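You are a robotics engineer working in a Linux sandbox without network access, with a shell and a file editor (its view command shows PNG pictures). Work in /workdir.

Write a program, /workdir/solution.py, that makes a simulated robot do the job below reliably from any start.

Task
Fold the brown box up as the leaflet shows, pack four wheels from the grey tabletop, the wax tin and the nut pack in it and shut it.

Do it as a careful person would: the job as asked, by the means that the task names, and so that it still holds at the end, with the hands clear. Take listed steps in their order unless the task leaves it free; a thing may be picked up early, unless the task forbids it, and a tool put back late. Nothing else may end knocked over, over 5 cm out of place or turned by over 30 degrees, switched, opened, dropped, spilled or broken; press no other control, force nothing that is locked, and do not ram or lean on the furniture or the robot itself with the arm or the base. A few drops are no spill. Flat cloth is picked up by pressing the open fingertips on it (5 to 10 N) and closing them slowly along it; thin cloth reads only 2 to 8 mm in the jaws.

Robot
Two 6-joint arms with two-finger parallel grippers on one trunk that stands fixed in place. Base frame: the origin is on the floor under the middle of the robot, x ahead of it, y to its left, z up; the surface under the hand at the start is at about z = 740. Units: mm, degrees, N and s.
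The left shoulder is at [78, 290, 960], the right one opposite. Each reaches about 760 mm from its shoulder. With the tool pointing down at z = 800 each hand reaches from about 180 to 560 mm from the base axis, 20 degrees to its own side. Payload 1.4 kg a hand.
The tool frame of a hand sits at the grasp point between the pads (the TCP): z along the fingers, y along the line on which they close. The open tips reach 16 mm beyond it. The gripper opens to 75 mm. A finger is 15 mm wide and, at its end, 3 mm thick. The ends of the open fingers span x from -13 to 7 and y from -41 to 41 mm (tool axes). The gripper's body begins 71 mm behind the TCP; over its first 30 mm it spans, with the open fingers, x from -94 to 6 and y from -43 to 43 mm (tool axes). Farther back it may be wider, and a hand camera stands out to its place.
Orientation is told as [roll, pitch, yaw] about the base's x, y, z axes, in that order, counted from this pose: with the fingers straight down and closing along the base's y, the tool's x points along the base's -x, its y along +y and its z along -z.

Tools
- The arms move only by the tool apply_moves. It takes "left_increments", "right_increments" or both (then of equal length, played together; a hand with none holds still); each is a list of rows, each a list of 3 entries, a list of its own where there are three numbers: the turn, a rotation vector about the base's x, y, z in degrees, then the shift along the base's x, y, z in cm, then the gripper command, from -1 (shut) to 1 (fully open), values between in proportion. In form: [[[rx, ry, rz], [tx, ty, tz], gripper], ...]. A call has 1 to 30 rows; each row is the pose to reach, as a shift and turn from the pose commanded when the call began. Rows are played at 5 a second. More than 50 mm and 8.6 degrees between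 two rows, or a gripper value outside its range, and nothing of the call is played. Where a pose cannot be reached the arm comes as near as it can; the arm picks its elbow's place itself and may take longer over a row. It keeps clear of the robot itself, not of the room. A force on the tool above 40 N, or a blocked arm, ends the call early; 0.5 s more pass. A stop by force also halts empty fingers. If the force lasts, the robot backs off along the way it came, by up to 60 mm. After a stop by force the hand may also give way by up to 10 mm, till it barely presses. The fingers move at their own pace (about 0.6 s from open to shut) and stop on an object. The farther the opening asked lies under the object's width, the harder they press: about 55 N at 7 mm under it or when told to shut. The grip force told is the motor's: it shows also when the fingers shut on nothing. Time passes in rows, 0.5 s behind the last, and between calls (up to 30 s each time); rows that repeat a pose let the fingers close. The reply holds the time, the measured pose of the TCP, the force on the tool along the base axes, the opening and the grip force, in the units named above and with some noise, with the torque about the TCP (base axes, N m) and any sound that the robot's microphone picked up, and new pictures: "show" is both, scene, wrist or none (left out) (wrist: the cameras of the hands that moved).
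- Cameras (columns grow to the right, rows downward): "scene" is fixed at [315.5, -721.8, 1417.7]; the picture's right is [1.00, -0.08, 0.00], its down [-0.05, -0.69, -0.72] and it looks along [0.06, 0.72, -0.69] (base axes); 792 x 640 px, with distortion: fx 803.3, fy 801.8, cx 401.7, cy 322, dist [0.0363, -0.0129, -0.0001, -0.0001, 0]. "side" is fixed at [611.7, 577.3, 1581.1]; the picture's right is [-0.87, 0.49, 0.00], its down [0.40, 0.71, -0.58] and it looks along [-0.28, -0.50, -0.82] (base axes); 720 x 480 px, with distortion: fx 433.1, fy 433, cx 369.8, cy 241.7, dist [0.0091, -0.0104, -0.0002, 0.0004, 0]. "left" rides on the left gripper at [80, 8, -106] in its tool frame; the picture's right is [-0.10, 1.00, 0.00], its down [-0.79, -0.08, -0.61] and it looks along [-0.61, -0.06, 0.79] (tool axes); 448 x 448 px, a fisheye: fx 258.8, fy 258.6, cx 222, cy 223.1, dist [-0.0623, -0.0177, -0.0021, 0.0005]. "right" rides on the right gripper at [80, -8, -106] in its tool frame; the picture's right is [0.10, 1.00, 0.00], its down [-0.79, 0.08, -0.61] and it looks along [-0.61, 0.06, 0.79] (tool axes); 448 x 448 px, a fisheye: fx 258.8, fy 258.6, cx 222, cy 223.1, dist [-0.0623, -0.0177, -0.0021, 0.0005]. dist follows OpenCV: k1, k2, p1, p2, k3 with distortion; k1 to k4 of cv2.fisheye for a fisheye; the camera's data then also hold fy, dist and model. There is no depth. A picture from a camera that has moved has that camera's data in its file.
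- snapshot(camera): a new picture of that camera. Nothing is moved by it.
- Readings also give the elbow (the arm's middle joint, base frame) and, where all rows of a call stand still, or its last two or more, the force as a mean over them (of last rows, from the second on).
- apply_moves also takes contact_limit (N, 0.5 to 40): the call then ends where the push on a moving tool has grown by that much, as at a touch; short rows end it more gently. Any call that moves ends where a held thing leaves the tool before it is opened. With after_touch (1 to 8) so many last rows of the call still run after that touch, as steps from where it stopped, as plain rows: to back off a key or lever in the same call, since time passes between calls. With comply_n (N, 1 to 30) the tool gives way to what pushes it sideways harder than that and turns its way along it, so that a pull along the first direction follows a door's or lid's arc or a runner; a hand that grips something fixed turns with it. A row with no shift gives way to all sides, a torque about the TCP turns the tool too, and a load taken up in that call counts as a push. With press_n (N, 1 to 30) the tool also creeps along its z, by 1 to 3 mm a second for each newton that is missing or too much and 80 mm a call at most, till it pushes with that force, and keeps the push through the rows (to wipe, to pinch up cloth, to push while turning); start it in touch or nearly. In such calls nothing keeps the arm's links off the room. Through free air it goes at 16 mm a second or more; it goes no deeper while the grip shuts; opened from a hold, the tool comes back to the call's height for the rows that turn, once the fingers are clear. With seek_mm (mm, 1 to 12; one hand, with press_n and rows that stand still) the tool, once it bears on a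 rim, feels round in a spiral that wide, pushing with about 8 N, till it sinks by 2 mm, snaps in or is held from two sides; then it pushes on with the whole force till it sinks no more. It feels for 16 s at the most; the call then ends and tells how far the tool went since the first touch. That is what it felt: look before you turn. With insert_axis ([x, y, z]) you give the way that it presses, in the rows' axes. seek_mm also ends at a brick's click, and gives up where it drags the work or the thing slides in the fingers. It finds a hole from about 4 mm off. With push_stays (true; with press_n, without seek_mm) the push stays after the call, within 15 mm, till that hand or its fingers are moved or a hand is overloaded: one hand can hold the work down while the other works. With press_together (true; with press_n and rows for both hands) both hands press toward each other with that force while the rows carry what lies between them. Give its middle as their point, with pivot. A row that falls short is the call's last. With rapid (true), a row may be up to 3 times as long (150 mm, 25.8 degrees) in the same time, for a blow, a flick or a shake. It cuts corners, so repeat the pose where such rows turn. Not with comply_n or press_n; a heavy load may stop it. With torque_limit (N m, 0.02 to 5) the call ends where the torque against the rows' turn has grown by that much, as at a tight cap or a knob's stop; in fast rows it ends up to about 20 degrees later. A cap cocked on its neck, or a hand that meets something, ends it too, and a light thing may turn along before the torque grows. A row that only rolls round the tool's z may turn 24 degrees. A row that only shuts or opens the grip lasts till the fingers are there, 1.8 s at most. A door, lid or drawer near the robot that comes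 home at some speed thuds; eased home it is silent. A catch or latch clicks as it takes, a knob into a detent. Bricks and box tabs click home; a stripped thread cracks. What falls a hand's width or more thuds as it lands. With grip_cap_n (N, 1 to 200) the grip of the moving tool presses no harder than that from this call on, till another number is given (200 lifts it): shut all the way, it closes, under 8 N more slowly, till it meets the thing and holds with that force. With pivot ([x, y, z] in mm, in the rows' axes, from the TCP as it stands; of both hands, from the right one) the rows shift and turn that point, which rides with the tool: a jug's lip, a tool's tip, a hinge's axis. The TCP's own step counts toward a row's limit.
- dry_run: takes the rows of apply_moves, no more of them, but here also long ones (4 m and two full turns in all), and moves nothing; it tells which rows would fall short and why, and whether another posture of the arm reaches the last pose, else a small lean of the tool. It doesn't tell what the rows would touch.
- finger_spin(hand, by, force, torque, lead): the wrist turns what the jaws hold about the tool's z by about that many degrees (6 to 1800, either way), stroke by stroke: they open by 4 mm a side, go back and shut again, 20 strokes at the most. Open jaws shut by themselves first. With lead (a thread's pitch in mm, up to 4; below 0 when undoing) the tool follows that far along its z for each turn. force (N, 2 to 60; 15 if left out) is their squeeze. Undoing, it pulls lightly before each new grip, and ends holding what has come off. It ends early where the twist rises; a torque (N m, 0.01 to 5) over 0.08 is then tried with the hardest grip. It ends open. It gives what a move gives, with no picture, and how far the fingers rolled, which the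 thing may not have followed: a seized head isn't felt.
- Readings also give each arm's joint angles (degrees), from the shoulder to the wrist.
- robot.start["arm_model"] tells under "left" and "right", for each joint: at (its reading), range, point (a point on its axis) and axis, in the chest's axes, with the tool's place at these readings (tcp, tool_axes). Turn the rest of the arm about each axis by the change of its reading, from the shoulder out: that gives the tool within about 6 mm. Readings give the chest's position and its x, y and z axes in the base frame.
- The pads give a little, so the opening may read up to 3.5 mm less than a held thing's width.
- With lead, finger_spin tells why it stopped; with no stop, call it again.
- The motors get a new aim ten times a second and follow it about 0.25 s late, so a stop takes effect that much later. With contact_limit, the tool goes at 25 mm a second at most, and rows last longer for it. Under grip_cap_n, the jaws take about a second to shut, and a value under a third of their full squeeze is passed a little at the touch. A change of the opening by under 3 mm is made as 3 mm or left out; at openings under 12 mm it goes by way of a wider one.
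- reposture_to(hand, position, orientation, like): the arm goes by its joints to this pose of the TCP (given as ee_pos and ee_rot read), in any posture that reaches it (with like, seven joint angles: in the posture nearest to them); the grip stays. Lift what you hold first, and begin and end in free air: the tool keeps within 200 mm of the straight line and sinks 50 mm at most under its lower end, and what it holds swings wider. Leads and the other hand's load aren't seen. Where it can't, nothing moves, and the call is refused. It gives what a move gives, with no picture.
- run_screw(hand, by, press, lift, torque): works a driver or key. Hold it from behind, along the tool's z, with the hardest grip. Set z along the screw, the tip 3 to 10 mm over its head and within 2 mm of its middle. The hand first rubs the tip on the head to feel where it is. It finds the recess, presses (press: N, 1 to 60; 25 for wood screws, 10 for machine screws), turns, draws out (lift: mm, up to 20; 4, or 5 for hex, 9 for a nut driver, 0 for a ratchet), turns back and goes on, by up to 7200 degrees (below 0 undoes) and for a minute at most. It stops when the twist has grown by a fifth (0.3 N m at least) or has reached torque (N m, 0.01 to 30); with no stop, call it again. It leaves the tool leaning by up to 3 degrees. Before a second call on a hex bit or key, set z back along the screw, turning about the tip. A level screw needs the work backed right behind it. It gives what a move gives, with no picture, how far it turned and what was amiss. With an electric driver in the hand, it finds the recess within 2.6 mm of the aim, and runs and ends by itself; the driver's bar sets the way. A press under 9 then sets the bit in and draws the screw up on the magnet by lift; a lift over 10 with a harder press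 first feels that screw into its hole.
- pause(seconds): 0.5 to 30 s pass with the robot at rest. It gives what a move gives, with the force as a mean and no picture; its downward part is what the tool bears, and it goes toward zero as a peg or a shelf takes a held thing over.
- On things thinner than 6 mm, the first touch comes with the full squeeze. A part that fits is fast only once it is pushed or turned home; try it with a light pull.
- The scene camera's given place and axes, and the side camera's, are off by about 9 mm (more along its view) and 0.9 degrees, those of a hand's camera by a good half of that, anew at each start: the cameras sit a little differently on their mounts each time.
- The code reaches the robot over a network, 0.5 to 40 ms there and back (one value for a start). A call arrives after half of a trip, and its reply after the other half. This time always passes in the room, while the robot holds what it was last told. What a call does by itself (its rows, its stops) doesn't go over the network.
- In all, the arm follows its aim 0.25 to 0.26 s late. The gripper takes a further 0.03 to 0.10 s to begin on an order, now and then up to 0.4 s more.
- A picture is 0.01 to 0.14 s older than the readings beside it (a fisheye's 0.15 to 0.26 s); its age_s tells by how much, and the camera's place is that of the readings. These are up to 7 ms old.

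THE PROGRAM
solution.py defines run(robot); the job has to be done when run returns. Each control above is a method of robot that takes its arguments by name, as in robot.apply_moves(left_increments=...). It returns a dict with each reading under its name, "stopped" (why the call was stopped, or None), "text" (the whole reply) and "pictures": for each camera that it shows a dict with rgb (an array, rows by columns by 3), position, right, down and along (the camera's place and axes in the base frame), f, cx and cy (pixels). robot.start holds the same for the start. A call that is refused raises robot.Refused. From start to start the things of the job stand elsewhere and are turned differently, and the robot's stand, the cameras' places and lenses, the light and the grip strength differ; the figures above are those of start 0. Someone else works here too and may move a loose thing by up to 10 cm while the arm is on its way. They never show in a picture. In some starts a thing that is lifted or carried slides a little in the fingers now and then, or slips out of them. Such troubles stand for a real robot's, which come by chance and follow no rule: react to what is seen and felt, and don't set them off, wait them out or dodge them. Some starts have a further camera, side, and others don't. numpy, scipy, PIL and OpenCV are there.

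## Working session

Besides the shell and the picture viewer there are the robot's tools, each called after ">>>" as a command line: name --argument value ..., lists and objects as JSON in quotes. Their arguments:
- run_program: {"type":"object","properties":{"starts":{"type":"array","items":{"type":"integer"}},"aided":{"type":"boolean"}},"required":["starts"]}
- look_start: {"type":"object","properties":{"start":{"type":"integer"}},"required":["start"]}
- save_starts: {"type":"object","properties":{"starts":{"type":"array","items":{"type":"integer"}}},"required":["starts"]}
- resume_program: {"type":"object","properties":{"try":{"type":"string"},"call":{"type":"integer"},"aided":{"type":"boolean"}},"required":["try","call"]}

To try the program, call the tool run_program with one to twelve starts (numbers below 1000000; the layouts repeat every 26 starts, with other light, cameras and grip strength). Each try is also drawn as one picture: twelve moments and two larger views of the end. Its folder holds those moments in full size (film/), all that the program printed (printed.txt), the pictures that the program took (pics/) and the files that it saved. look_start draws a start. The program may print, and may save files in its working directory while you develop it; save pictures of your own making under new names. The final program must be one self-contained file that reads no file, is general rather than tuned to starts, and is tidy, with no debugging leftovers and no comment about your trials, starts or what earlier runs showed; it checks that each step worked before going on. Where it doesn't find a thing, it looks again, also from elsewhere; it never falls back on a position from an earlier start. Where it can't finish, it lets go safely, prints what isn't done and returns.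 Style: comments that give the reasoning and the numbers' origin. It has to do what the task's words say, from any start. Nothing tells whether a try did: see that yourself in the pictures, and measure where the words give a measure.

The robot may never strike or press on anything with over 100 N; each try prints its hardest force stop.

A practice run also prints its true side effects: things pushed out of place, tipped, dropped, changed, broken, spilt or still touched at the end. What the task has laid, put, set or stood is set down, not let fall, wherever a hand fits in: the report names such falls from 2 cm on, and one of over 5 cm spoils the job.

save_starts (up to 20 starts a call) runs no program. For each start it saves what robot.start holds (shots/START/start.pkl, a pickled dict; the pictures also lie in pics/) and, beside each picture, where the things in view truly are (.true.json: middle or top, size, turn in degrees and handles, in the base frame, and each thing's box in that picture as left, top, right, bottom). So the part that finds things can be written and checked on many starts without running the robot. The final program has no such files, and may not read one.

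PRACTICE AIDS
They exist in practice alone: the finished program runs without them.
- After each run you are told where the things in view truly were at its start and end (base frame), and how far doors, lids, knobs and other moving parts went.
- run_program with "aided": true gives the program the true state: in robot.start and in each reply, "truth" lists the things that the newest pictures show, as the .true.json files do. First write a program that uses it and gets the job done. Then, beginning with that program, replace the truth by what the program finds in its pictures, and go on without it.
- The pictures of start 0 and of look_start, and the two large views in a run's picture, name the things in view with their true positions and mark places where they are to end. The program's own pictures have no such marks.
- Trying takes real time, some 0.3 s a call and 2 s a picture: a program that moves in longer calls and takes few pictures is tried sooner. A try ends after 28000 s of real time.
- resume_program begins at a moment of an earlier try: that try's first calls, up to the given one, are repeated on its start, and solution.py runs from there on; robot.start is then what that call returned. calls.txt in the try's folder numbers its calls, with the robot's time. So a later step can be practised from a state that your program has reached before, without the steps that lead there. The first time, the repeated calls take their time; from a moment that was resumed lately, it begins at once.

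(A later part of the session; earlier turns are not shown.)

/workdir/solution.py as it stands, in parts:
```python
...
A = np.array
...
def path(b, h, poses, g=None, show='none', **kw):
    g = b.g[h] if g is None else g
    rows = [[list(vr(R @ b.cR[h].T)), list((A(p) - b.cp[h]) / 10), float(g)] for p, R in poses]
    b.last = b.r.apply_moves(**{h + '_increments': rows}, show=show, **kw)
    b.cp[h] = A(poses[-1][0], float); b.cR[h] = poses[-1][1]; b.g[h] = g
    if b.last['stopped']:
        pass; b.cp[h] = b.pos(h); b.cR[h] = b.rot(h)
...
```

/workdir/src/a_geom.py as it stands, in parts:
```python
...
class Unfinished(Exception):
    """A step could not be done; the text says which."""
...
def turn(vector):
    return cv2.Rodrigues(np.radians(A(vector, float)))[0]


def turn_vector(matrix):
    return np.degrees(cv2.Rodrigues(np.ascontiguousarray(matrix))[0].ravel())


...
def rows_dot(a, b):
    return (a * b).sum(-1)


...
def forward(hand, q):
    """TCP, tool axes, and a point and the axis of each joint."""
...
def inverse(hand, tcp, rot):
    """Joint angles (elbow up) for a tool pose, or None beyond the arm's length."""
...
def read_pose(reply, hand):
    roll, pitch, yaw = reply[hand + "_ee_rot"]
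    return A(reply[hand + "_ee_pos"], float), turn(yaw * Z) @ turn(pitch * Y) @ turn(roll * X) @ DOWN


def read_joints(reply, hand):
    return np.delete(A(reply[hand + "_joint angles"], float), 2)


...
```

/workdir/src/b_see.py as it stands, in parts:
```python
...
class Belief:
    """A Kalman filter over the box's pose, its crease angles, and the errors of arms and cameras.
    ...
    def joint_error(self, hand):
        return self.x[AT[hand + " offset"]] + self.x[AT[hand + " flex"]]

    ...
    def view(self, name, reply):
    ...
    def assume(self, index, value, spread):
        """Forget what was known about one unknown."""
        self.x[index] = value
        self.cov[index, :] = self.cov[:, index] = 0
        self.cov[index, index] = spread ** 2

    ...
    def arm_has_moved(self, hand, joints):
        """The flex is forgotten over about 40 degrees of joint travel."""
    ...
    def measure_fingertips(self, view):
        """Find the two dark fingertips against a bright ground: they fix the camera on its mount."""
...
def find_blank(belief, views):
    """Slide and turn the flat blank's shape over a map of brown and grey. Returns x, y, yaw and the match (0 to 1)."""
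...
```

```bash
cd /workdir && cat > src/c_move.py <<'E'


# ---------------------------------------------------------------- moving the hands

class Aim:
    """Where a hand is truly to be: a point of the tool at a place, pushing with a force (N) there."""

    def __init__(self, place, rot, opening, point=(0, 0, 0), push=(0, 0, 0)):
        self.place, self.rot, self.opening = A(place, float), rot, opening
        self.point, self.push = A(point, float), A(push, float)

    @property
    def tcp(self):
        return self.place - self.rot @ self.point

    def but(self, shift=(0, 0, 0), **changes):
        fields = dict(place=self.place + shift, rot=self.rot, opening=self.opening, point=self.point, push=self.push)
        return Aim(**{**fields, **changes})

    def toward(self, goal, share):
        start = self.tcp + self.rot @ goal.point
        return Aim(start + share * (goal.place - start), turn(share * turn_vector(goal.rot @ self.rot.T)) @ self.rot,
                   self.opening + share * (goal.opening - self.opening), goal.point, self.push + share * (goal.push - self.push))


class Arm:
    """Turns true aims into commands: undoes the reading error, and leads by friction and by the push wanted."""

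    def __init__(self, hand, belief, reply):
        self.hand, self.belief = hand, belief
        self.restart(reply, reply[hand + "_opening"])

    def restart(self, reply, opening):
        """At the start and after a stop the robot's command is where the arm stands."""
        self.command = read_pose(reply, self.hand)
        self.joints, self.lead = read_joints(reply, self.hand), np.zeros(6)
        self.aim = Aim(*self.true_pose(reply), opening)

    def true_pose(self, reply):
        joints = inverse(self.hand, *read_pose(reply, self.hand))
        joints = read_joints(reply, self.hand) if joints is None else joints
        return forward(self.hand, joints + self.belief.joint_error(self.hand))[:2]

    def joints_for(self, aim):
        joints = inverse(self.hand, aim.tcp, aim.rot)
        if joints is None:
            raise Unfinished(f"the {self.hand} hand does not reach {aim.tcp.round()}")
        return joints - self.belief.joint_error(self.hand)

    def command_for(self, aim):
        joints = self.joints_for(aim)
        self.lead = np.clip(self.lead + 4 * (joints - self.joints), -JOINT_LAG, JOINT_LAG)
        self.joints, self.aim = joints, aim
        _, _, pivots, axes = forward(self.hand, joints + self.belief.joint_error(self.hand))
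        torques = rows_dot(np.cross(aim.place - pivots, aim.push), axes) / 1000
        wanted = joints + self.lead + np.degrees(torques / JOINT_STIFFNESS)
        return forward(self.hand, np.clip(wanted, JOINT_RANGE[:, 0], JOINT_RANGE[:, 1]))[:2]


class Hands:
    def __init__(self, robot, belief):
        self.robot, self.belief, self.reply = robot, belief, robot.start
        self.arms = {hand: Arm(hand, belief, self.reply) for hand in SIGN}

    def aim(self, hand):
        return self.arms[hand].aim

    def place(self, hand, point=(0, 0, 0)):
        """Where that point of the tool truly is now."""
        tcp, rot = self.arms[hand].true_pose(self.reply)
        return tcp + rot @ A(point, float)

    def move(self, paths, speed=60, rest=0, show="none", **options):
        """Take each hand through its aims, in step, at up to speed mm/s. Returns whether nothing stopped them."""
        rows = {hand: [] for hand in paths}
        longest = max(len(path) for path in paths.values())
        for k in range(longest):
            legs = {hand: (self.aim(hand), path[min(k, len(path) - 1)]) for hand, path in paths.items()}
            count = int(np.ceil(max(self.rows_needed(*leg, speed) for leg in legs.values())))
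            for i in range(1, count + 1):
                for hand, (start, goal) in legs.items():
                    aim = start.toward(goal, i / count)
                    rows[hand].append((*self.arms[hand].command_for(aim), aim.opening))
        for hand in rows:
            rows[hand] += rows[hand][-1:] * rest
        return self.play(rows, show, options)

    @staticmethod
    def rows_needed(start, goal, speed):
        return max(1, np.linalg.norm(goal.tcp - start.tcp) / (speed / 5), np.linalg.norm(goal.push - start.push) / 5,
                   np.linalg.norm(turn_vector(goal.rot @ start.rot.T)) / min(7, speed / 10), abs(goal.opening - start.opening) / 25)

    def play(self, rows, show, options):
        """Send the rows, split so that no step passes 50 mm or 8.6 degrees and no call has over 30."""
        fine, last = {hand: [] for hand in rows}, {hand: self.arms[hand].command for hand in rows}
        for k in range(len(next(iter(rows.values())))):
            steps = {hand: (rows[hand][k][0] - last[hand][0], turn_vector(rows[hand][k][1] @ last[hand][1].T)) for hand in rows}
            parts = 1 + int(max(max(np.linalg.norm(shift) / 45, np.linalg.norm(swing) / 8) for shift, swing in steps.values()))
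            for hand, (shift, swing) in steps.items():
                fine[hand] += [(last[hand][0] + shift * i / parts, turn(swing * i / parts) @ last[hand][1], rows[hand][k][2])
                               for i in range(1, parts + 1)]
                last[hand] = rows[hand][k]
        total = len(next(iter(fine.values())))
        for first in range(0, total, 30):
            call = {}
            for hand in fine:
                tcp, rot = self.arms[hand].command
                call[hand + "_increments"] = [[turn_vector(r @ rot.T).tolist(), ((p - tcp) / 10).tolist(), float(np.clip(w / 37.5 - 1, -1, 1))]
                                              for p, r, w in fine[hand][first:first + 30]]
                self.arms[hand].command = fine[hand][first:first + 30][-1][:2]
            self.reply = self.robot.apply_moves(**call, show=show if first + 30 >= total else "none", **options)
            if self.reply["stopped"]:
                for hand in fine:
                    self.arms[hand].restart(self.reply, fine[hand][first][2])
                return False
        return True

    def look(self, names):
        """New views from these cameras, taken at rest."""
        views = []
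        for name in names:
            if name not in self.reply["pictures"]:
                self.reply = {**self.reply, "pictures": {**self.reply["pictures"], **self.robot.snapshot(camera=name)["pictures"]}}
            if name in SIGN:
                self.belief.arm_has_moved(name, read_joints(self.reply, name))
            views.append(self.belief.view(name, self.reply))
        return views


def tool_axes(yaw=0.0, lean=(0, 0)):
    """Fingers down and turned by yaw, then the wrist leant by so many degrees toward +x and +y."""
    return turn([-lean[1], lean[0], 0]) @ turn(yaw * Z) @ DOWN
E
cat > dev/dbg.py <<'E'

# ======== dev helpers
import pickle, time
np.set_printoptions(precision=1, suppress=True, linewidth=200)
SHORT={'right side':'sR','left side':'sL','right front ear':'feR','left front ear':'feL','right back ear':'beR','left back ear':'beL','front wall':'F','wall top':'T','inner wall':'I','back wall':'B','lid':'L','right lid wing':'wR','left lid wing':'wL','lid flap':'fl'}
def truth(reply):
    out={}
    for t in reply.get('truth',[]):
        if t['name']=='brown box': out['box']=(*t['centre'],t['yaw']+90,t['tilt'])
        elif 'now' in t: out[t['name'][10:]]=t['now']
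    return out
def tstr(reply):
    return ' '.join('%s=%s'%(SHORT.get(k,k), ('%.0f'%v) if k!='box' else ','.join('%.0f'%a for a in v)) for k,v in truth(reply).items() if k=='box' or abs(v)>=.5)
class Dev:
    def __init__(s,robot,state=None):
        s.r=robot; s.b=Belief()
        if state:
            s.b.__dict__.update(state['b'])
        s.h=Hands(robot,s.b)
        if state:
            for h in SIGN:
                a=s.h.arms[h]; a.command,a.joints,a.lead,d=state[h]; a.aim=Aim(**d)
    def save(s,name):
        st={'b':s.b.__dict__,**{h:(a.command,a.joints,a.lead,a.aim.__dict__) for h,a in s.h.arms.items()}}
        pickle.dump(st,open(name+'.pkl','wb')); print('SAVED',name,'t',s.h.reply['time'])
    def W(s,p):
        Q,o=s.b.box(); return Q@A(p,float)+o
    def V(s,p): return s.b.box()[0]@A(p,float)
    def aim(s,p,R,w,point=(0,0,0),push=(0,0,0)):
        return Aim(s.W(p),s.b.box()[0]@R,w,point,s.V(push))
    def rep(s,h,tag=''):
        Q,o=s.b.box(); a=s.h.aim(h); r=s.h.reply
        print(tag,h[0],'aim',(a.place-o)@Q,'is',(s.h.place(h,a.point)-o)@Q,'F',A(r[h+'_ft_force'])@Q,'w %.0f'%r[h+'_opening'],tstr(r),r['stopped'] or '', *[l for l in r['text'].split('\n') if 'sound' in l or 'hear' in l])
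    def go(s,h,*aims,tag=None,**kw):
        ok=s.h.move({h:list(aims)},**kw)
        if tag is not None or not ok: s.rep(h,tag)
        return ok
    def survey(s):
        b,H=s.b,s.h
        H.move({h:[Aim([330,SIGN[h]*150,980],tool_axes(-SIGN[h]*20),75)] for h in SIGN},speed=150,rest=2,show='both')
        V=H.look(['scene','left','right']); f=find_blank(b,V)
        b.assume(0,f[0],15);b.assume(1,f[1],15);b.assume(5,f[2],3)
        print([b.measure_fingertips(v) for v in V[1:]],[b.fit([v]) for v in V])
        for h,sg in SIGN.items():
            o=OTHER[h]; H.move({o:[Aim([300,-sg*330,960],DOWN,75)]},speed=150)
            for p,yaw,lean in (((60,sg*20,110),-sg*60,(0,0)),((50,sg*90,90),sg*20,(0,sg*25)),((110,sg*40,130),0,(-15,0))):
                H.move({h:[s.aim(p,tool_axes(yaw,lean),75)]},speed=150,rest=2,show='wrist')
                v,=H.look([h]); t=b.measure_fingertips(v); x=b.x.copy(); sh=b.fit([v]); print(h,t,np.round(sh,2),b.joint_error(h),b.x[AT[h]][:3],b.x[[0,1,2,5]])
            H.move({h:[Aim([300,sg*330,960],DOWN,75)]},speed=150)
        print('truth',tstr(s.r.start))
E
cat > dev/e2.py <<'E'
def run(robot):
    d=Dev(robot); d.survey(); d.save('s0')
    H=d.h; TIP=A([0,0,16.])
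    Rl=tool_axes(0,(0,8))
    d.go('left',d.aim((0,30,60),Rl,0,TIP),speed=150)
    d.go('left',d.aim((0,30,10),Rl,0,TIP),tag='hover')
    d.go('left',d.aim((0,30,3),Rl,0,TIP,(0,0,-22)),tag='press',show='scene')
    R=turn([0,0,-15])@turn([22,0,0])@turn([0,-10,0])@DOWN; tp=A([6.7,-15,15.7])
    d.go('right',d.aim((0,-175,60),R,30,tp),speed=150)
    d.go('right',d.aim((0,-175,8),R,30,tp),tag='hover')
    d.go('right',d.aim((0,-172,0),R,30,tp,(0,0,-3)),tag='table',speed=30)
    d.save('s1')
    N=15
    d.go('right',d.aim((0,-161,0),R,30,tp,(0,2,-2)),d.aim((0,-161,0),R,30,tp,(0,N,-2)),tag='edge',speed=30,show='scene')
    for th in (5,12,20,30,40,50,60):
        r=A([0,-cos(th),sin(th)]); t=A([0,sin(th),cos(th)])
        d.go('right',d.aim(A([0,-111.5,1.5])+49.5*r,R,30,tp,-N*r+t*min(3,th/7)),tag='th%d'%th,speed=30,show='scene')
    d.go('right',H.aim('right').but(push=(0,0,0)),d.aim((0,-185,50),R,30,tp),tag='off',show='scene')
    H.reply=robot.pause(seconds=10); H.reply=robot.snapshot(camera='scene'); print(H.reply.keys()); print(tstr(H.reply))
E
cat > mk.sh <<'E'
#!/bin/bash
cat src/[a-y]_*.py dev/dbg.py "$@" > solution.py && python3 -m py_compile solution.py
E
chmod +x mk.sh; ./mk.sh dev/e2.py
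```

```text
(no output)
```

>>> run_program --starts '[24]' --aided true

```text
start 24: the program ran to its end; ended at 62 s after 28 calls; force stops 0; side effects: tyre box is still touched; picture: runs/013_start24/film.png
truly, at the start (base frame, mm): brown box middle [340.0, -43.0, 742.0], turned -83.0 degrees; wheel middle [318.0, 181.0, 754.0], turned -80.0 degrees; brown box inside top [341.0, -42.0, 743.0], turned -83.0 degrees; wheel middle [361.0, 320.0, 754.0], turned -74.0 degrees; wheel middle [463.0, 341.0, 754.0], turned -44.0 degrees; wheel middle [414.0, 187.0, 754.0], turned -52.0 degrees; wax tin middle [570.0, -275.0, 753.0], turned -9.0 degrees; nut pack middle [399.0, -339.0, 751.0], turned -177.0 degrees; brown box front wall middle [234.0, -56.0, 741.0], turned to 0.0 degrees (shut 90.0, open 0.0); brown box wall top middle [206.0, -59.0, 741.0], turned to 0.0 degrees (shut 90.0, open 0.0); brown box inner wall middle [179.0, -62.0, 741.0], turned to 0.0 degrees (shut 90.0, open 0.0); brown box right front ear middle [250.0, -191.0, 742.0], turned to 0.0 degrees (shut 90.0, open 0.0); brown box right side middle [356.0, -178.0, 742.0], turned to -0.0 degrees (shut 90.0, open 0.0); brown box left front ear middle [216.0, 79.0, 742.0], turned to 0.0 degrees (shut 90.0, open 0.0); brown box left side middle [323.0, 93.0, 742.0], turned to -0.0 degrees (shut 90.0, open 0.0); brown box back wall middle [445.0, -29.0, 742.0], turned to -0.0 degrees (shut 90.0, open 0.0)
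truly, at the end (base frame, mm): brown box middle [340.0, -42.0, 741.0], turned -83.0 degrees; wheel middle [318.0, 181.0, 754.0], turned -80.0 degrees; brown box inside top [341.0, -42.0, 743.0], turned -83.0 degrees; wheel middle [361.0, 320.0, 754.0], turned -74.0 degrees; wheel middle [463.0, 341.0, 754.0], turned -44.0 degrees; wheel middle [414.0, 187.0, 754.0], turned -52.0 degrees; wax tin middle [570.0, -275.0, 753.0], turned -9.0 degrees; nut pack middle [399.0, -339.0, 751.0], turned -177.0 degrees; brown box right side middle [356.0, -177.0, 741.0], turned to 0.0 degrees (shut 90.0, open 0.0); brown box left side middle [323.0, 93.0, 741.0], turned to 0.1 degrees (shut 90.0, open 0.0); brown box front wall middle [234.0, -55.0, 742.0], turned to 0.0 degrees (shut 90.0, open 0.0); brown box back wall middle [445.0, -29.0, 741.0], turned to 0.1 degrees (shut 90.0, open 0.0); brown box right back ear middle [461.0, -164.0, 742.0], turned to 0.4 degrees (shut 90.0, open 0.0); brown box wall top middle [206.0, -59.0, 742.0], turned to -0.0 degrees (shut 90.0, open 0.0); brown box right front ear middle [250.0, -190.0, 742.0], turned to 0.1 degrees (shut 90.0, open 0.0); brown box left front ear middle [216.0, 80.0, 742.0], turned to 0.0 degrees (shut 90.0, open 0.0)
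truly, parts that move: brown box front wall turns from 90 (shut) to 0 (open) degrees: 0 at the start, 0 to 0 on the way, 0 at the end; brown box wall top turns from 90 (shut) to 0 (open) degrees: 0 at the start, 0 to 0 on the way, -0 at the end; brown box inner wall turns from 90 (shut) to 0 (open) degrees: 0 at the start, 0 to 0 on the way, 0 at the end; brown box right front ear turns from 90 (shut) to 0 (open) degrees: 0 at the start, 0 to 0.1 on the way, 0.1 at the end; brown box right side turns from 90 (shut) to 0 (open) degrees: -0 at the start, -0 to -0 on the way, 0 at the end; brown box left front ear turns from 90 (shut) to 0 (open) degrees: 0 at the start, 0 to 0 on the way, 0 at the end; brown box left side turns from 90 (shut) to 0 (open) degrees: -0 at the start, -0 to 0.1 on the way, 0.1 at the end; brown box back wall turns from 90 (shut) to 0 (open) degrees: -0 at the start, -0 to 0.2 on the way, 0.1 at the end
[True, True] [[np.float64(0.8596491228070176)], [np.float64(0.8461538461538461)], [np.float64(0.8486238532110092)]]
left True [0.9] [ 0.7  0.4 -0.7  0.1  2.5 -4.3] [2.3 0.1 4.4] [338.6 -39.7  -0.3   6. ]
left True [0.9] [ 0.7  0.2 -0.4  0.1  2.1 -4.6] [1.2 0.5 4.3] [338.1 -40.1  -0.4   6. ]
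left True [1.] [ 0.8  0.2 -0.3 -0.2  2.1 -4.1] [1.2 0.5 4.4] [337.6 -40.8  -0.5   6.1]
right True [0.9] [-0.8  0.2 -0.   1.2 -0.1  3.6] [3.7 0.2 1.1] [336.4 -41.7  -0.5   6.3]
right True [0.9] [-0.8  0.   0.   1.  -0.   3.5] [3.6 0.3 1.4] [336.5 -42.   -0.5   6.4]
right True [1.] [-0.8  0.1  0.1  1.3 -0.   3.3] [3.6 0.1 1.6] [336.3 -42.1  -0.5   6.4]
truth box=340,-43,742,7,0
SAVED s0 t 30.8
hover l aim [ 0. 30. 10.] is [-1.4 29.5  8.8] F [ 2.3 -0.6  0.4] w 0 box=340,-43,742,7,0 
press l aim [ 0. 30.  3.] is [-2.5 35.4  0.3] F [ 0.8 -0.3 24.3] w 0 box=340,-42,741,7,0 
hover r aim [   0. -175.    8.] is [  -2.2 -173.9    7.1] F [0.4 0.2 2. ] w 30 box=340,-42,741,7,0 
table r aim [   0. -172.   -0.] is [  -5.4 -174.8    0.1] F [-0.  -1.8  8.9] w 30 box=340,-42,741,7,0 
SAVED s1 t 41.5
edge r aim [   0. -161.    0.] is [ -16.6 -104.2   17.7] F [-0.3  0.5  1.6] w 30 box=340,-42,741,7,0 
th5 r aim [   0.  -160.8    5.8] is [ -13.7 -101.    25.4] F [-0.7 -0.9 -2.8] w 30 box=340,-42,741,7,0 
th12 r aim [  -0.  -159.9   11.8] is [ -12.5 -100.7   31. ] F [-0.  -2.1 -0.7] w 30 box=340,-42,741,7,0 
th20 r aim [   0.  -158.    18.4] is [-14.7 -99.2  36. ] F [-0.1 -0.3 -2.5] w 30 box=340,-42,741,7,0 
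th30 r aim [   0.  -154.4   26.2] is [-14.6 -99.1  40.3] F [ 2.1 -0.4 -2. ] w 30 box=340,-42,741,7,0 
th40 r aim [   0.  -149.4   33.3] is [ -19.5 -101.7   39.7] F [-1.  -0.9 -2.6] w 30 box=340,-42,741,7,0 
th50 r aim [   0.  -143.3   39.4] is [ -22.9 -104.4   39.3] F [ 0.8 -0.6 -2. ] w 30 box=340,-42,741,7,0 
th60 r aim [   0.  -136.3   44.4] is [ -23.8 -108.1   38.6] F [ 2.4 -1.7 -1.6] w 30 box=340,-42,741,7,0 
off r aim [  -0. -185.   50.] is [   0.2 -185.4   50.5] F [ 0.5  0.6 -1.8] w 30 box=340,-42,741,7,0 
dict_keys(['stopped', 'text', 'taken', 'truth', 'pictures'])
box=340,-42,741,7,0
```

```bash
cd /workdir && sed -n 12,22p runs/013_start24/calls.txt | cut -c1-150; cat > mk.sh <<'E'
#!/bin/bash
# mk.sh file.py [RUN STATE]  : build solution.py for dev; with RUN/STATE embeds that state and prints the call to resume from
cat src/[a-y]_*.py dev/dbg.py "$1" > solution.py
if [ -n "$2" ]; then
python3 - "$2" "$3" <<'P'
import sys,glob,base64,re
run=sorted(glob.glob('runs/%s*'%sys.argv[1]))[0]
open('solution.py','a').write('\nimport base64\nSTATE=pickle.loads(base64.b64decode(%r))\n'%base64.b64encode(open(f'{run}/{sys.argv[2]}.pkl','rb').read()))
t=re.search(r'SAVED %s t ([\d.]+)'%sys.argv[2],open(run+'/printed.txt').read()).group(1)
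print(run,t,[l[:60] for l in open(run+'/calls.txt') if re.search(r'\b%s\b'%re.escape(t),l[:40])])
P
fi
python3 -m py_compile solution.py
E
cat > dev/e3.py <<'E'
def run(robot):
    d=Dev(robot,STATE); H=d.h
    R=turn([0,0,-15])@turn([22,0,0])@turn([0,-10,0])@DOWN; tp=A([6.7,-15,15.7])
    for N in (0,3,6,9,12,15):
        d.go('right',d.aim((0,-161,0),R,30,tp,(0,N,-5)),tag='N%d'%N,speed=30)
    for dn in (-3,-1,1,3,5):
        d.go('right',d.aim((0,-161,0),R,30,tp,(0,N,dn)),tag='up%d'%dn,speed=30,show='both')
E
./mk.sh dev/e3.py 013 s1
```

```text
12 33.9 s apply_moves
13 35.4 s apply_moves
14 37.0 s apply_moves
15 39.0 s apply_moves
16 40.6 s apply_moves
17 41.5 s apply_moves
18 43.0 s apply_moves
19 43.8 s apply_moves
20 44.8 s apply_moves
21 45.7 s apply_moves
22 46.7 s apply_moves
runs/013_start24 41.5 ['17 41.5 s apply_moves\n']
```

>>> resume_program --try "013_start24" --call 17 --aided true

```text
start 24: the program ran to its end; ended at 50 s after 11 calls; force stops 0; side effects: tyre box is still touched; tyre box right side is still touched; picture: runs/014_start24/film.png
truly, at the start (base frame, mm): brown box middle [340.0, -43.0, 742.0], turned -83.0 degrees; wheel middle [318.0, 181.0, 754.0], turned -80.0 degrees; brown box inside top [341.0, -42.0, 743.0], turned -83.0 degrees; wheel middle [361.0, 320.0, 754.0], turned -74.0 degrees; wheel middle [463.0, 341.0, 754.0], turned -44.0 degrees; wheel middle [414.0, 187.0, 754.0], turned -52.0 degrees; wax tin middle [570.0, -275.0, 753.0], turned -9.0 degrees; nut pack middle [399.0, -339.0, 751.0], turned -177.0 degrees; brown box front wall middle [234.0, -56.0, 741.0], turned to 0.0 degrees (shut 90.0, open 0.0); brown box wall top middle [206.0, -59.0, 741.0], turned to 0.0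 degrees (shut 90.0, open 0.0); brown box inner wall middle [179.0, -62.0, 741.0], turned to 0.0 degrees (shut 90.0, open 0.0); brown box right front ear middle [250.0, -191.0, 742.0], turned to 0.0 degrees (shut 90.0, open 0.0); brown box right side middle [356.0, -178.0, 742.0], turned to -0.0 degrees (shut 90.0, open 0.0); brown box left front ear middle [216.0, 79.0, 742.0], turned to 0.0 degrees (shut 90.0, open 0.0); brown box left side middle [323.0, 93.0, 742.0], turned to -0.0 degrees (shut 90.0, open 0.0); brown box back wall middle [445.0, -29.0, 742.0], turned to -0.0 degrees (shut 90.0, open 0.0)
truly, at the end (base frame, mm): brown box middle [339.0, -41.0, 741.0], turned -83.0 degrees; wheel middle [318.0, 181.0, 754.0], turned -80.0 degrees; brown box inside top [341.0, -41.0, 743.0], turned -83.0 degrees; wheel middle [361.0, 320.0, 754.0], turned -74.0 degrees; wheel middle [463.0, 341.0, 754.0], turned -44.0 degrees; wheel middle [414.0, 187.0, 754.0], turned -52.0 degrees; wax tin middle [570.0, -275.0, 753.0], turned -9.0 degrees; nut pack middle [399.0, -339.0, 751.0], turned -177.0 degrees; brown box right side middle [356.0, -176.0, 742.0], turned to 0.1 degrees (shut 90.0, open 0.0); brown box left side middle [323.0, 94.0, 742.0], turned to 0.1 degrees (shut 90.0, open 0.0); brown box right back ear middle [461.0, -163.0, 742.0], turned to 0.5 degrees (shut 90.0, open 0.0); brown box right front ear middle [249.0, -189.0, 742.0], turned to 0.1 degrees (shut 90.0, open 0.0); brown box front wall middle [234.0, -54.0, 742.0], turned to 0.0 degrees (shut 90.0, open 0.0); brown box back wall middle [445.0, -28.0, 742.0], turned to 0.2 degrees (shut 90.0, open 0.0); brown box wall top middle [206.0, -58.0, 742.0], turned to -0.0 degrees (shut 90.0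, open 0.0); brown box left front ear middle [216.0, 81.0, 742.0], turned to 0.0 degrees (shut 90.0, open 0.0)
truly, parts that move: brown box front wall turns from 90 (shut) to 0 (open) degrees: 0 at the start, 0 to 0 on the way, 0 at the end; brown box wall top turns from 90 (shut) to 0 (open) degrees: 0 at the start, 0 to 0 on the way, -0 at the end; brown box inner wall turns from 90 (shut) to 0 (open) degrees: 0 at the start, 0 to 0 on the way, -0 at the end; brown box right front ear turns from 90 (shut) to 0 (open) degrees: 0 at the start, 0 to 0.1 on the way, 0.1 at the end; brown box right side turns from 90 (shut) to 0 (open) degrees: -0 at the start, -0 to 0.1 on the way, 0.1 at the end; brown box left front ear turns from 90 (shut) to 0 (open) degrees: 0 at the start, 0 to 0 on the way, 0 at the end; brown box left side turns from 90 (shut) to 0 (open) degrees: -0 at the start, -0 to 0.1 on the way, 0.1 at the end; brown box back wall turns from 90 (shut) to 0 (open) degrees: -0 at the start, -0 to 0.2 on the way, 0.2 at the end
N0 r aim [   0. -161.    0.] is [  -5.3 -173.8    0. ] F [-0.4 -6.  12.6] w 30 box=340,-42,741,7,0 
N3 r aim [   0. -161.    0.] is [  -5.2 -172.3    0.5] F [-1.1 -7.5 12. ] w 30 box=340,-42,741,7,0 
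N6 r aim [   0. -161.    0.] is [  -5.1 -171.4    0.6] F [  1.6 -10.7  11.5] w 30 box=340,-42,741,7,0 
N9 r aim [   0. -161.    0.] is [  -6.7 -157.2    1. ] F [-0.2 -9.3  8.7] w 30 box=340,-42,741,7,0 beR=0 
N12 r aim [   0. -161.    0.] is [  -6.8 -156.     1.2] F [ -0.  -11.6   8.3] w 31 box=340,-42,741,7,0 beR=0 
N15 r aim [   0. -161.    0.] is [  -6.4 -155.     1.5] F [  0.9 -12.9   7.9] w 31 box=340,-42,741,7,0 beR=0 
up-3 r aim [   0. -161.    0.] is [  -6.2 -155.     1.8] F [  0.7 -14.2   7.8] w 31 box=340,-42,741,7,0 beR=0 
up-1 r aim [   0. -161.    0.] is [  -6.2 -154.8    1.9] F [ -0.9 -13.1   4.1] w 31 box=340,-42,741,7,0 beR=0 
up1 r aim [   0. -161.    0.] is [  -5.8 -154.9    2.2] F [ -0.5 -13.5   2.5] w 31 box=340,-42,741,7,0 beR=0 
up3 r aim [   0. -161.    0.] is [  -5.6 -154.7    2.4] F [ -1.2 -12.9   0.9] w 31 box=339,-42,741,7,0 beR=0 
up5 r aim [   0. -161.    0.] is [  -5.7 -153.6    2.6] F [  1.  -12.8  -1.2] w 31 box=339,-41,741,7,0 beR=0
```

```bash
cd /workdir && cat > dev/e3.py <<'E'
def run(robot):
    d=Dev(robot,STATE); H=d.h
    R=turn([0,0,-15])@turn([22,0,0])@turn([0,-10,0])@DOWN; tp=A([6.7,-15,15.7])
    N=15
    d.go('right',d.aim((-5,-157,0),R,30,tp,(0,5,-3)),d.aim((-5,-156,1),R,30,tp,(0,N,-3)),tag='N',speed=30)
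    for th in (3,6,10,15,20,25,30,40,50,60):
        r=A([0,-cos(th),sin(th)]); t=A([0,sin(th),cos(th)])
        d.go('right',d.aim(A([-5,-106,1.5])+49.5*r,R,30,tp,-N*r+t*min(5,th/3)),tag='th%d'%th,speed=30,show='both')
    d.go('right',H.aim('right').but(push=(0,0,0)),d.aim((0,-185,50),R,30,tp),tag='off',show='scene')
    H.reply=robot.pause(seconds=10); print(tstr(robot.snapshot(camera='scene')))
E
./mk.sh dev/e3.py 013 s1
```

```text
runs/013_start24 41.5 ['17 41.5 s apply_moves\n']
```

>>> resume_program --try "013_start24" --call 17 --aided true

```text
start 24: the program ran to its end; ended at 65 s after 14 calls; force stops 1, the hardest at 40 N; side effects: tyre box is still touched; picture: runs/015_start24/film.png
truly, at the start (base frame, mm): brown box middle [340.0, -43.0, 742.0], turned -83.0 degrees; wheel middle [318.0, 181.0, 754.0], turned -80.0 degrees; brown box inside top [341.0, -42.0, 743.0], turned -83.0 degrees; wheel middle [361.0, 320.0, 754.0], turned -74.0 degrees; wheel middle [463.0, 341.0, 754.0], turned -44.0 degrees; wheel middle [414.0, 187.0, 754.0], turned -52.0 degrees; wax tin middle [570.0, -275.0, 753.0], turned -9.0 degrees; nut pack middle [399.0, -339.0, 751.0], turned -177.0 degrees; brown box front wall middle [234.0, -56.0, 741.0], turned to 0.0 degrees (shut 90.0, open 0.0); brown box wall top middle [206.0, -59.0, 741.0], turned to 0.0 degrees (shut 90.0, open 0.0); brown box inner wall middle [179.0, -62.0, 741.0], turned to 0.0 degrees (shut 90.0, open 0.0); brown box right front ear middle [250.0, -191.0, 742.0], turned to 0.0 degrees (shut 90.0, open 0.0); brown box right side middle [356.0, -178.0, 742.0], turned to -0.0 degrees (shut 90.0, open 0.0); brown box left front ear middle [216.0, 79.0,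 742.0], turned to 0.0 degrees (shut 90.0, open 0.0); brown box left side middle [323.0, 93.0, 742.0], turned to -0.0 degrees (shut 90.0, open 0.0); brown box back wall middle [445.0, -29.0, 742.0], turned to -0.0 degrees (shut 90.0, open 0.0)
truly, at the end (base frame, mm): brown box middle [338.0, -33.0, 741.0], turned -84.0 degrees; wheel middle [318.0, 181.0, 754.0], turned -80.0 degrees; brown box inside top [339.0, -33.0, 743.0], turned -84.0 degrees; wheel middle [361.0, 320.0, 754.0], turned -74.0 degrees; wheel middle [463.0, 341.0, 754.0], turned -44.0 degrees; wheel middle [414.0, 187.0, 754.0], turned -52.0 degrees; wax tin middle [570.0, -275.0, 753.0], turned -9.0 degrees; nut pack middle [399.0, -339.0, 751.0], turned -177.0 degrees; brown box right side middle [351.0, -169.0, 741.0], turned to 0.0 degrees (shut 90.0, open 0.0); brown box left side middle [324.0, 102.0, 742.0], turned to 0.2 degrees (shut 90.0, open 0.0); brown box front wall middle [232.0, -44.0, 742.0], turned to 0.0 degrees (shut 90.0, open 0.0); brown box back wall middle [443.0, -23.0, 741.0], turned to 0.0 degrees (shut 90.0, open 0.0); brown box right back ear middle [456.0, -158.0, 742.0], turned to 0.2 degrees (shut 90.0, open 0.0); brown box wall top middle [204.0, -46.0, 742.0], turned to -0.0 degrees (shut 90.0, open 0.0); brown box left front ear middle [217.0, 92.0, 742.0], turned to 0.2 degrees (shut 90.0, open 0.0); brown box right front ear middle [244.0, -179.0, 742.0], turned to 0.0 degrees (shut 90.0, open 0.0)
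truly, parts that move: brown box front wall turns from 90 (shut) to 0 (open) degrees: 0 at the start, 0 to 0 on the way, 0 at the end; brown box wall top turns from 90 (shut) to 0 (open) degrees: 0 at the start, 0 to 0 on the way, -0 at the end; brown box inner wall turns from 90 (shut) to 0 (open) degrees: 0 at the start, 0 to 0 on the way, 0 at the end; brown box right front ear turns from 90 (shut) to 0 (open) degrees: 0 at the start, 0 to 0 on the way, 0 at the end; brown box right side turns from 90 (shut) to 0 (open) degrees: -0 at the start, -0 to 0.2 on the way, 0 at the end; brown box left front ear turns from 90 (shut) to 0 (open) degrees: 0 at the start, 0 to 0.2 on the way, 0.2 at the end; brown box left side turns from 90 (shut) to 0 (open) degrees: -0 at the start, -0 to 0.2 on the way, 0.2 at the end; brown box back wall turns from 90 (shut) to 0 (open) degrees: -0 at the start, -0 to 0.2 on the way, 0 at the end
N r aim [  -2.7 -148.8   22.3] is [  -2.7 -148.8   22.3] F [-0.6  0.4  0.3] w 30 box=338,-36,741,6,0 stopped in row 6 (left hand): the force on the tool passed its limit at 40 N (the readings are from after the stop); the commanded pose is now the measured one
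th3 r aim [  -5.  -155.4    4.1] is [-12.7 -92.1  28.1] F [ 0.1  0.4 -0.1] w 30 box=338,-33,741,6,0 
th6 r aim [  -5.  -155.2    6.7] is [-11.6 -91.3  32.3] F [-2.3 -0.1 -0.9] w 30 box=338,-33,741,6,0 
th10 r aim [  -5.  -154.7   10.1] is [-11.5 -89.7  36.6] F [-3.3  1.1  0.5] w 30 box=338,-33,741,6,0 
th15 r aim [  -5.  -153.8   14.3] is [-10.4 -86.2  41.9] F [ 1.6 -0.2 -1.2] w 30 box=338,-33,741,6,0 
th20 r aim [  -5.  -152.5   18.4] is [-13.6 -86.6  43.6] F [ 3.2 -0.7 -2. ] w 30 box=338,-33,741,6,0 
th25 r aim [  -5.  -150.9   22.4] is [-15.4 -85.7  45.9] F [ 1.1  0.1 -1.2] w 30 box=338,-33,741,6,0 
th30 r aim [  -5.  -148.9   26.2] is [-16.6 -85.9  46.5] F [-0.  -0.2 -1.6] w 30 box=338,-33,741,6,0 
th40 r aim [  -5.  -143.9   33.3] is [-20.7 -87.6  47.1] F [ 0.6 -0.5  0.3] w 30 box=338,-33,741,6,0 
th50 r aim [  -5.  -137.8   39.4] is [-22.6 -88.4  46. ] F [ 1.6 -0.3 -2. ] w 30 box=338,-33,741,6,0 
th60 r aim [  -5.  -130.8   44.4] is [-26.1 -91.3  43.5] F [-0.5 -1.1 -2.4] w 30 box=338,-33,741,6,0 
off r aim [  -0. -185.   50.] is [   1.8 -181.8   51.9] F [-2.   0.3  1.2] w 30 box=338,-33,741,6,0 
box=338,-33,741,6,0
```

```bash
cd /workdir && cat > dev/e3.py <<'E'
def run(robot):
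    d=Dev(robot,STATE); H=d.h
    R=turn([0,0,-15])@turn([22,0,0])@turn([0,-10,0])@DOWN; tp=A([6.7,-15,15.7])
    N=12
    d.go('right',d.aim((-5,-172,4),R,30,tp),d.aim((-5,-165,3),R,30,tp),d.aim((-5,-162,-1),R,30,tp),tag='near',speed=20)
    d.go('right',d.aim((-5,-158,-1),R,30,tp,(0,3,-1)),tag='N3',speed=10)
    d.go('right',d.aim((-5,-157,0),R,30,tp,(0,7,-1)),d.aim((-5,-156,1),R,30,tp,(0,N,-1)),tag='N',speed=10)
    for th in (3,6,10,15,20,25,30,40,50,60):
        r=A([0,-cos(th),sin(th)]); t=A([0,sin(th),cos(th)])
        if not d.go('right',d.aim(A([-5,-106,1.5])+49.5*r,R,30,tp,-N*r+t*min(4,th/3)),tag='th%d'%th,speed=30,show='both'): return
    d.go('right',H.aim('right').but(push=(0,0,0)),d.aim((0,-185,50),R,30,tp),tag='off',show='scene')
    H.reply=robot.pause(seconds=10); print(tstr(robot.snapshot(camera='scene')))
E
./mk.sh dev/e3.py 013 s1
```

```text
runs/013_start24 41.5 ['17 41.5 s apply_moves\n']
```

>>> resume_program --try "013_start24" --call 17 --aided true

```text
start 24: the program ran to its end; ended at 66 s after 16 calls; force stops 0; side effects: tyre box is still touched; picture: runs/016_start24/film.png
truly, at the start (base frame, mm): brown box middle [340.0, -43.0, 742.0], turned -83.0 degrees; wheel middle [318.0, 181.0, 754.0], turned -80.0 degrees; brown box inside top [341.0, -42.0, 743.0], turned -83.0 degrees; wheel middle [361.0, 320.0, 754.0], turned -74.0 degrees; wheel middle [463.0, 341.0, 754.0], turned -44.0 degrees; wheel middle [414.0, 187.0, 754.0], turned -52.0 degrees; wax tin middle [570.0, -275.0, 753.0], turned -9.0 degrees; nut pack middle [399.0, -339.0, 751.0], turned -177.0 degrees; brown box front wall middle [234.0, -56.0, 741.0], turned to 0.0 degrees (shut 90.0, open 0.0); brown box wall top middle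 [206.0, -59.0, 741.0], turned to 0.0 degrees (shut 90.0, open 0.0); brown box inner wall middle [179.0, -62.0, 741.0], turned to 0.0 degrees (shut 90.0, open 0.0); brown box right front ear middle [250.0, -191.0, 742.0], turned to 0.0 degrees (shut 90.0, open 0.0); brown box right side middle [356.0, -178.0, 742.0], turned to -0.0 degrees (shut 90.0, open 0.0); brown box left front ear middle [216.0, 79.0, 742.0], turned to 0.0 degrees (shut 90.0, open 0.0); brown box left side middle [323.0, 93.0, 742.0], turned to -0.0 degrees (shut 90.0, open 0.0); brown box back wall middle [445.0, -29.0, 742.0], turned to -0.0 degrees (shut 90.0, open 0.0)
truly, at the end (base frame, mm): brown box middle [339.0, -42.0, 741.0], turned -83.0 degrees; wheel middle [318.0, 181.0, 754.0], turned -80.0 degrees; brown box inside top [341.0, -42.0, 743.0], turned -83.0 degrees; wheel middle [361.0, 320.0, 754.0], turned -74.0 degrees; wheel middle [463.0, 341.0, 754.0], turned -44.0 degrees; wheel middle [414.0, 187.0, 754.0], turned -52.0 degrees; wax tin middle [570.0, -275.0, 753.0], turned -9.0 degrees; nut pack middle [399.0, -339.0, 751.0], turned -177.0 degrees; brown box right side middle [356.0, -177.0, 742.0], turned to 0.1 degrees (shut 90.0, open 0.0); brown box left side middle [323.0, 93.0, 741.0], turned to 0.1 degrees (shut 90.0, open 0.0); brown box front wall middle [234.0, -55.0, 742.0], turned to 0.0 degrees (shut 90.0, open 0.0); brown box back wall middle [445.0, -29.0, 742.0], turned to 0.2 degrees (shut 90.0, open 0.0); brown box right back ear middle [461.0, -164.0, 742.0], turned to 0.0 degrees (shut 90.0, open 0.0); brown box wall top middle [206.0, -59.0, 742.0], turned to -0.0 degrees (shut 90.0, open 0.0); brown box right front ear middle [249.0, -190.0, 742.0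], turned to -0.0 degrees (shut 90.0, open 0.0); brown box left front ear middle [216.0, 80.0, 742.0], turned to 0.0 degrees (shut 90.0, open 0.0)
truly, parts that move: brown box front wall turns from 90 (shut) to 0 (open) degrees: 0 at the start, 0 to 0 on the way, 0 at the end; brown box wall top turns from 90 (shut) to 0 (open) degrees: 0 at the start, 0 to 0 on the way, -0 at the end; brown box inner wall turns from 90 (shut) to 0 (open) degrees: 0 at the start, 0 to 0 on the way, 0 at the end; brown box right front ear turns from 90 (shut) to 0 (open) degrees: 0 at the start, 0 to 0 on the way, -0 at the end; brown box right side turns from 90 (shut) to 0 (open) degrees: -0 at the start, -0 to 5.3 on the way, 0.1 at the end; brown box left front ear turns from 90 (shut) to 0 (open) degrees: 0 at the start, 0 to 0 on the way, 0 at the end; brown box left side turns from 90 (shut) to 0 (open) degrees: -0 at the start, -0 to 0.1 on the way, 0.1 at the end; brown box back wall turns from 90 (shut) to 0 (open) degrees: -0 at the start, -0 to 0.2 on the way, 0.2 at the end
near r aim [  -5. -162.   -1.] is [  -6.7 -164.8    0.6] F [-1.4 -2.3  5.3] w 30 box=340,-42,741,7,0 
N3 r aim [  -5. -158.   -1.] is [  -7.  -158.9    0.8] F [-0.9 -4.8  6.7] w 30 box=340,-42,741,7,0 
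N r aim [  -5. -156.    1.] is [  -6.3 -155.4    2.4] F [  1.1 -12.1  -2.8] w 31 box=340,-42,741,7,0 
th3 r aim [  -5.  -155.4    4.1] is [  -6.1 -155.5    4.1] F [ -0.7 -12.2  -3.1] w 31 box=339,-42,741,7,0 sR=2 
th6 r aim [  -5.  -155.2    6.7] is [  -6.2 -155.2    7. ] F [  0.2 -12.   -2.2] w 31 box=339,-42,741,7,0 sR=5 
th10 r aim [  -5.  -154.7   10.1] is [ -11.3 -111.7   24.4] F [ 2.3  1.5 -2.6] w 30 box=339,-42,741,7,0 
th15 r aim [  -5.  -153.8   14.3] is [ -10.3 -103.7   33.3] F [ 0.7 -0.7 -1.3] w 30 box=339,-42,741,7,0 
th20 r aim [  -5.  -152.5   18.4] is [ -11.  -103.4   35.7] F [ 0.8  0.3 -1.2] w 30 box=339,-42,741,7,0 
th25 r aim [  -5.  -150.9   22.4] is [ -13.3 -102.    37.9] F [-0.4 -1.3 -1.5] w 30 box=339,-42,741,7,0 
th30 r aim [  -5.  -148.9   26.2] is [ -13.5 -101.6   41.6] F [ 3.4  0.  -2.6] w 30 box=339,-42,741,7,0 
th40 r aim [  -5.  -143.9   33.3] is [ -16.9 -100.7   42.9] F [ 0.3 -0.2 -1.4] w 30 box=339,-42,741,7,0 
th50 r aim [  -5.  -137.8   39.4] is [ -20.  -101.1   43.3] F [ 2.1 -1.  -3.1] w 30 box=339,-42,741,7,0 
th60 r aim [  -5.  -130.8   44.4] is [ -20.9 -101.2   42.9] F [-0.3 -0.8 -1.2] w 30 box=339,-42,741,7,0 
off r aim [  -0. -185.   50.] is [  -0.4 -185.    48.5] F [-2.3  0.9  0.8] w 30 box=339,-42,741,7,0 
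box=339,-42,741,7,0
```

```bash
cd /workdir && cat > dev/e3.py <<'E'
def run(robot):
    d=Dev(robot,STATE); H=d.h; Q,o=d.b.box()
    def trial(name,R,w,tp,N,x=0):
        at=lambda:(H.place('right',tp)-o)@Q
        d.go('right',d.aim((x,-175,25),R,w,tp),speed=100)
        d.go('right',d.aim((x,-167,6),R,w,tp),d.aim((x,-164,0),R,w,tp,(0,0,-1)),speed=25)
        z0=at()
        d.go('right',d.aim((x,-158,0),R,w,tp,(0,N,-1)),speed=10)
        p0=at(); out=[]
        for th in (6,12,18,25,32,40,50):
            r=A([0,-cos(th),sin(th)]); t=A([0,sin(th),cos(th)])
            if not d.go('right',d.aim(A([x,p0[1]+49.5,1])+49.5*r,R,w,tp,-N*r+t*min(1.5,th/12)),speed=50,show='scene'): break
            e=(H.place('right',tp)-H.aim('right').place)@Q; s=truth(H.reply).get('right side',-9)
            out.append('%.0f(%.0f,%.1f)'%(s,e[1],at()[2]-49.5*sin(s)))
            if s<th/3: break
        print(name,N,'down',z0,'edge',p0,*out)
        d.go('right',H.aim('right').but(push=(0,0,0)),d.aim((x,-190,40),R,w,tp),show='scene')
        return truth(H.reply).get('right side',0)>5
    tp=A([6.7,-15,15.7]); mid=A([-3,-15,15.7])
    for name,R,w,p,N in (('flat8',turn([8,0,0])@DOWN,40,A([-3,-20,15.7]),5),
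                         ('lead12',turn([0,0,-15])@turn([12,0,0])@turn([0,-5,0])@DOWN,40,A([6.7,-20,15.7]),5),
                         ('lead22',turn([0,0,-15])@turn([22,0,0])@turn([0,-10,0])@DOWN,30,tp,3),
                         ('lead22',turn([0,0,-15])@turn([22,0,0])@turn([0,-10,0])@DOWN,30,tp,6),
                         ('edge0',turn([8,0,0])@turn([0,0,-90])@DOWN,0,A([6.7,0,15.7]),5),
                         ('edge-5',turn([-5,0,0])@turn([0,0,-90])@DOWN,0,A([6.7,0,15.7]),5),
                         ):
        if trial(name,R,w,p,N): print('SET',tstr(H.reply)); break
E
./mk.sh dev/e3.py 013 s1
```

```text
runs/013_start24 41.5 ['17 41.5 s apply_moves\n']
```

>>> resume_program --try "013_start24" --call 17 --aided true

```text
start 24: the program ran to its end; ended at 91 s after 38 calls; force stops 0; side effects: tyre box is still touched; picture: runs/017_start24/film.png
truly, at the start (base frame, mm): brown box middle [340.0, -43.0, 742.0], turned -83.0 degrees; wheel middle [318.0, 181.0, 754.0], turned -80.0 degrees; brown box inside top [341.0, -42.0, 743.0], turned -83.0 degrees; wheel middle [361.0, 320.0, 754.0], turned -74.0 degrees; wheel middle [463.0, 341.0, 754.0], turned -44.0 degrees; wheel middle [414.0, 187.0, 754.0], turned -52.0 degrees; wax tin middle [570.0, -275.0, 753.0], turned -9.0 degrees; nut pack middle [399.0, -339.0, 751.0], turned -177.0 degrees; brown box front wall middle [234.0, -56.0, 741.0], turned to 0.0 degrees (shut 90.0, open 0.0); brown box wall top middle [206.0, -59.0, 741.0], turned to 0.0 degrees (shut 90.0, open 0.0); brown box inner wall middle [179.0, -62.0, 741.0], turned to 0.0 degrees (shut 90.0, open 0.0); brown box right front ear middle [250.0, -191.0, 742.0], turned to 0.0 degrees (shut 90.0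, open 0.0); brown box right side middle [356.0, -178.0, 742.0], turned to -0.0 degrees (shut 90.0, open 0.0); brown box left front ear middle [216.0, 79.0, 742.0], turned to 0.0 degrees (shut 90.0, open 0.0); brown box left side middle [323.0, 93.0, 742.0], turned to -0.0 degrees (shut 90.0, open 0.0); brown box back wall middle [445.0, -29.0, 742.0], turned to -0.0 degrees (shut 90.0, open 0.0)
truly, at the end (base frame, mm): brown box middle [339.0, -42.0, 741.0], turned -83.0 degrees; wheel middle [318.0, 181.0, 754.0], turned -80.0 degrees; brown box inside top [341.0, -42.0, 743.0], turned -83.0 degrees; wheel middle [361.0, 320.0, 754.0], turned -74.0 degrees; wheel middle [463.0, 341.0, 754.0], turned -44.0 degrees; wheel middle [414.0, 187.0, 754.0], turned -52.0 degrees; wax tin middle [570.0, -275.0, 753.0], turned -9.0 degrees; nut pack middle [399.0, -339.0, 751.0], turned -177.0 degrees; brown box right side middle [356.0, -178.0, 742.0], turned to 0.3 degrees (shut 90.0, open 0.0); brown box left side middle [323.0, 93.0, 741.0], turned to 0.1 degrees (shut 90.0, open 0.0); brown box front wall middle [234.0, -55.0, 742.0], turned to 0.0 degrees (shut 90.0, open 0.0); brown box back wall middle [445.0, -29.0, 742.0], turned to 0.2 degrees (shut 90.0, open 0.0); brown box right back ear middle [461.0, -164.0, 742.0], turned to 0.2 degrees (shut 90.0, open 0.0); brown box right front ear middle [250.0, -191.0, 742.0], turned to 0.0 degrees (shut 90.0, open 0.0); brown box wall top middle [206.0, -59.0, 742.0], turned to -0.0 degrees (shut 90.0, open 0.0); brown box left front ear middle [216.0, 79.0, 742.0], turned to 0.0 degrees (shut 90.0, open 0.0)
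truly, parts that move: brown box front wall turns from 90 (shut) to 0 (open) degrees: 0 at the start, 0 to 0 on the way, 0 at the end; brown box wall top turns from 90 (shut) to 0 (open) degrees: 0 at the start, 0 to 0 on the way, -0 at the end; brown box inner wall turns from 90 (shut) to 0 (open) degrees: 0 at the start, 0 to 0 on the way, 0 at the end; brown box right front ear turns from 90 (shut) to 0 (open) degrees: 0 at the start, 0 to 0 on the way, 0 at the end; brown box right side turns from 90 (shut) to 0 (open) degrees: -0 at the start, -0 to 7.7 on the way, 0.3 at the end; brown box left front ear turns from 90 (shut) to 0 (open) degrees: 0 at the start, 0 to 0 on the way, 0 at the end; brown box left side turns from 90 (shut) to 0 (open) degrees: -0 at the start, -0 to 0.1 on the way, 0.1 at the end; brown box back wall turns from 90 (shut) to 0 (open) degrees: -0 at the start, -0 to 0.2 on the way, 0.2 at the end
flat8 5 down [  -3.6 -165.8    0.3] edge [  -1.8 -157.3    0.9] 2(-0,1.7) 7(-1,1.6) 0(7,14.5)
lead12 5 down [  -2.2 -166.4    0.1] edge [  -1.9 -157.6    0.8] 3(-0,1.8) 8(-1,1.7) 0(20,18.8)
lead22 3 down [  -3.4 -165.9    0.5] edge [  -4.3 -159.1    0.8] 2(-1,1.9) 1(10,14.1)
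lead22 6 down [  -3.3 -166.2    0.6] edge [  -3.9 -157.7    1.3] 2(-0,1.9) 7(-1,2.2) 0(21,21.5)
edge0 5 down [  -4.8 -166.     1.1] edge [   0.2 -158.6    1.6] 0(15,10.1)
edge-5 5 down [  -4.2 -166.7   -0.4] edge [  -3.5 -158.8    0.1] 5(0,0.9) 0(19,14.4)
```

```bash
cd /workdir
cat > dev/e3.py <<'E'
def run(robot):
    d=Dev(robot,STATE); H=d.h; Q,o=d.b.box()
    R=turn([0,0,-26.6])@turn([0,0,-12])@turn([12,0,0])@turn([0,-5,0])@DOWN; w=40; tp=A([6.7,-20,15.7]); N=5.5
    n=A([-.447,-.894,0]); c=A([-129,-154,0.]); piv=A([-78.5,0,1.5])
    d.go('right',H.aim('right').but([0,0,25],push=(0,0,0)),d.aim(c+10*n+[0,0,25],R,w,tp),speed=100)
    d.go('right',d.aim(c+6*n+[0,0,6],R,w,tp),d.aim(c+3*n,R,w,tp,(0,0,-1)),speed=25,tag='down')
    d.go('right',d.aim(c-3*n,R,w,tp,-N*n+[0,0,-1]),speed=10,tag='edge')
    for th in (8,16,24,32,40,48):
        T=turn([0,th,0]); p=piv+T@(c-3*n+[0,0,1.5]-piv)+[0,0,min(4,th/6)]
        if not d.go('right',d.aim(p,R,w,tp,T@(-N*n+[0,0,min(2,th/12)])),tag='th%d'%th,speed=50,show='both'): return
    d.go('right',H.aim('right').but(d.V([-6,-25,-5]),push=(0,0,0)),tag='off',show='both',rest=2)
    H.reply=robot.pause(seconds=10); print(tstr(robot.snapshot(camera='scene')))
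    d.save('s2')
E
./mk.sh dev/e3.py 013 s1
```

```text
runs/013_start24 41.5 ['17 41.5 s apply_moves\n']
```

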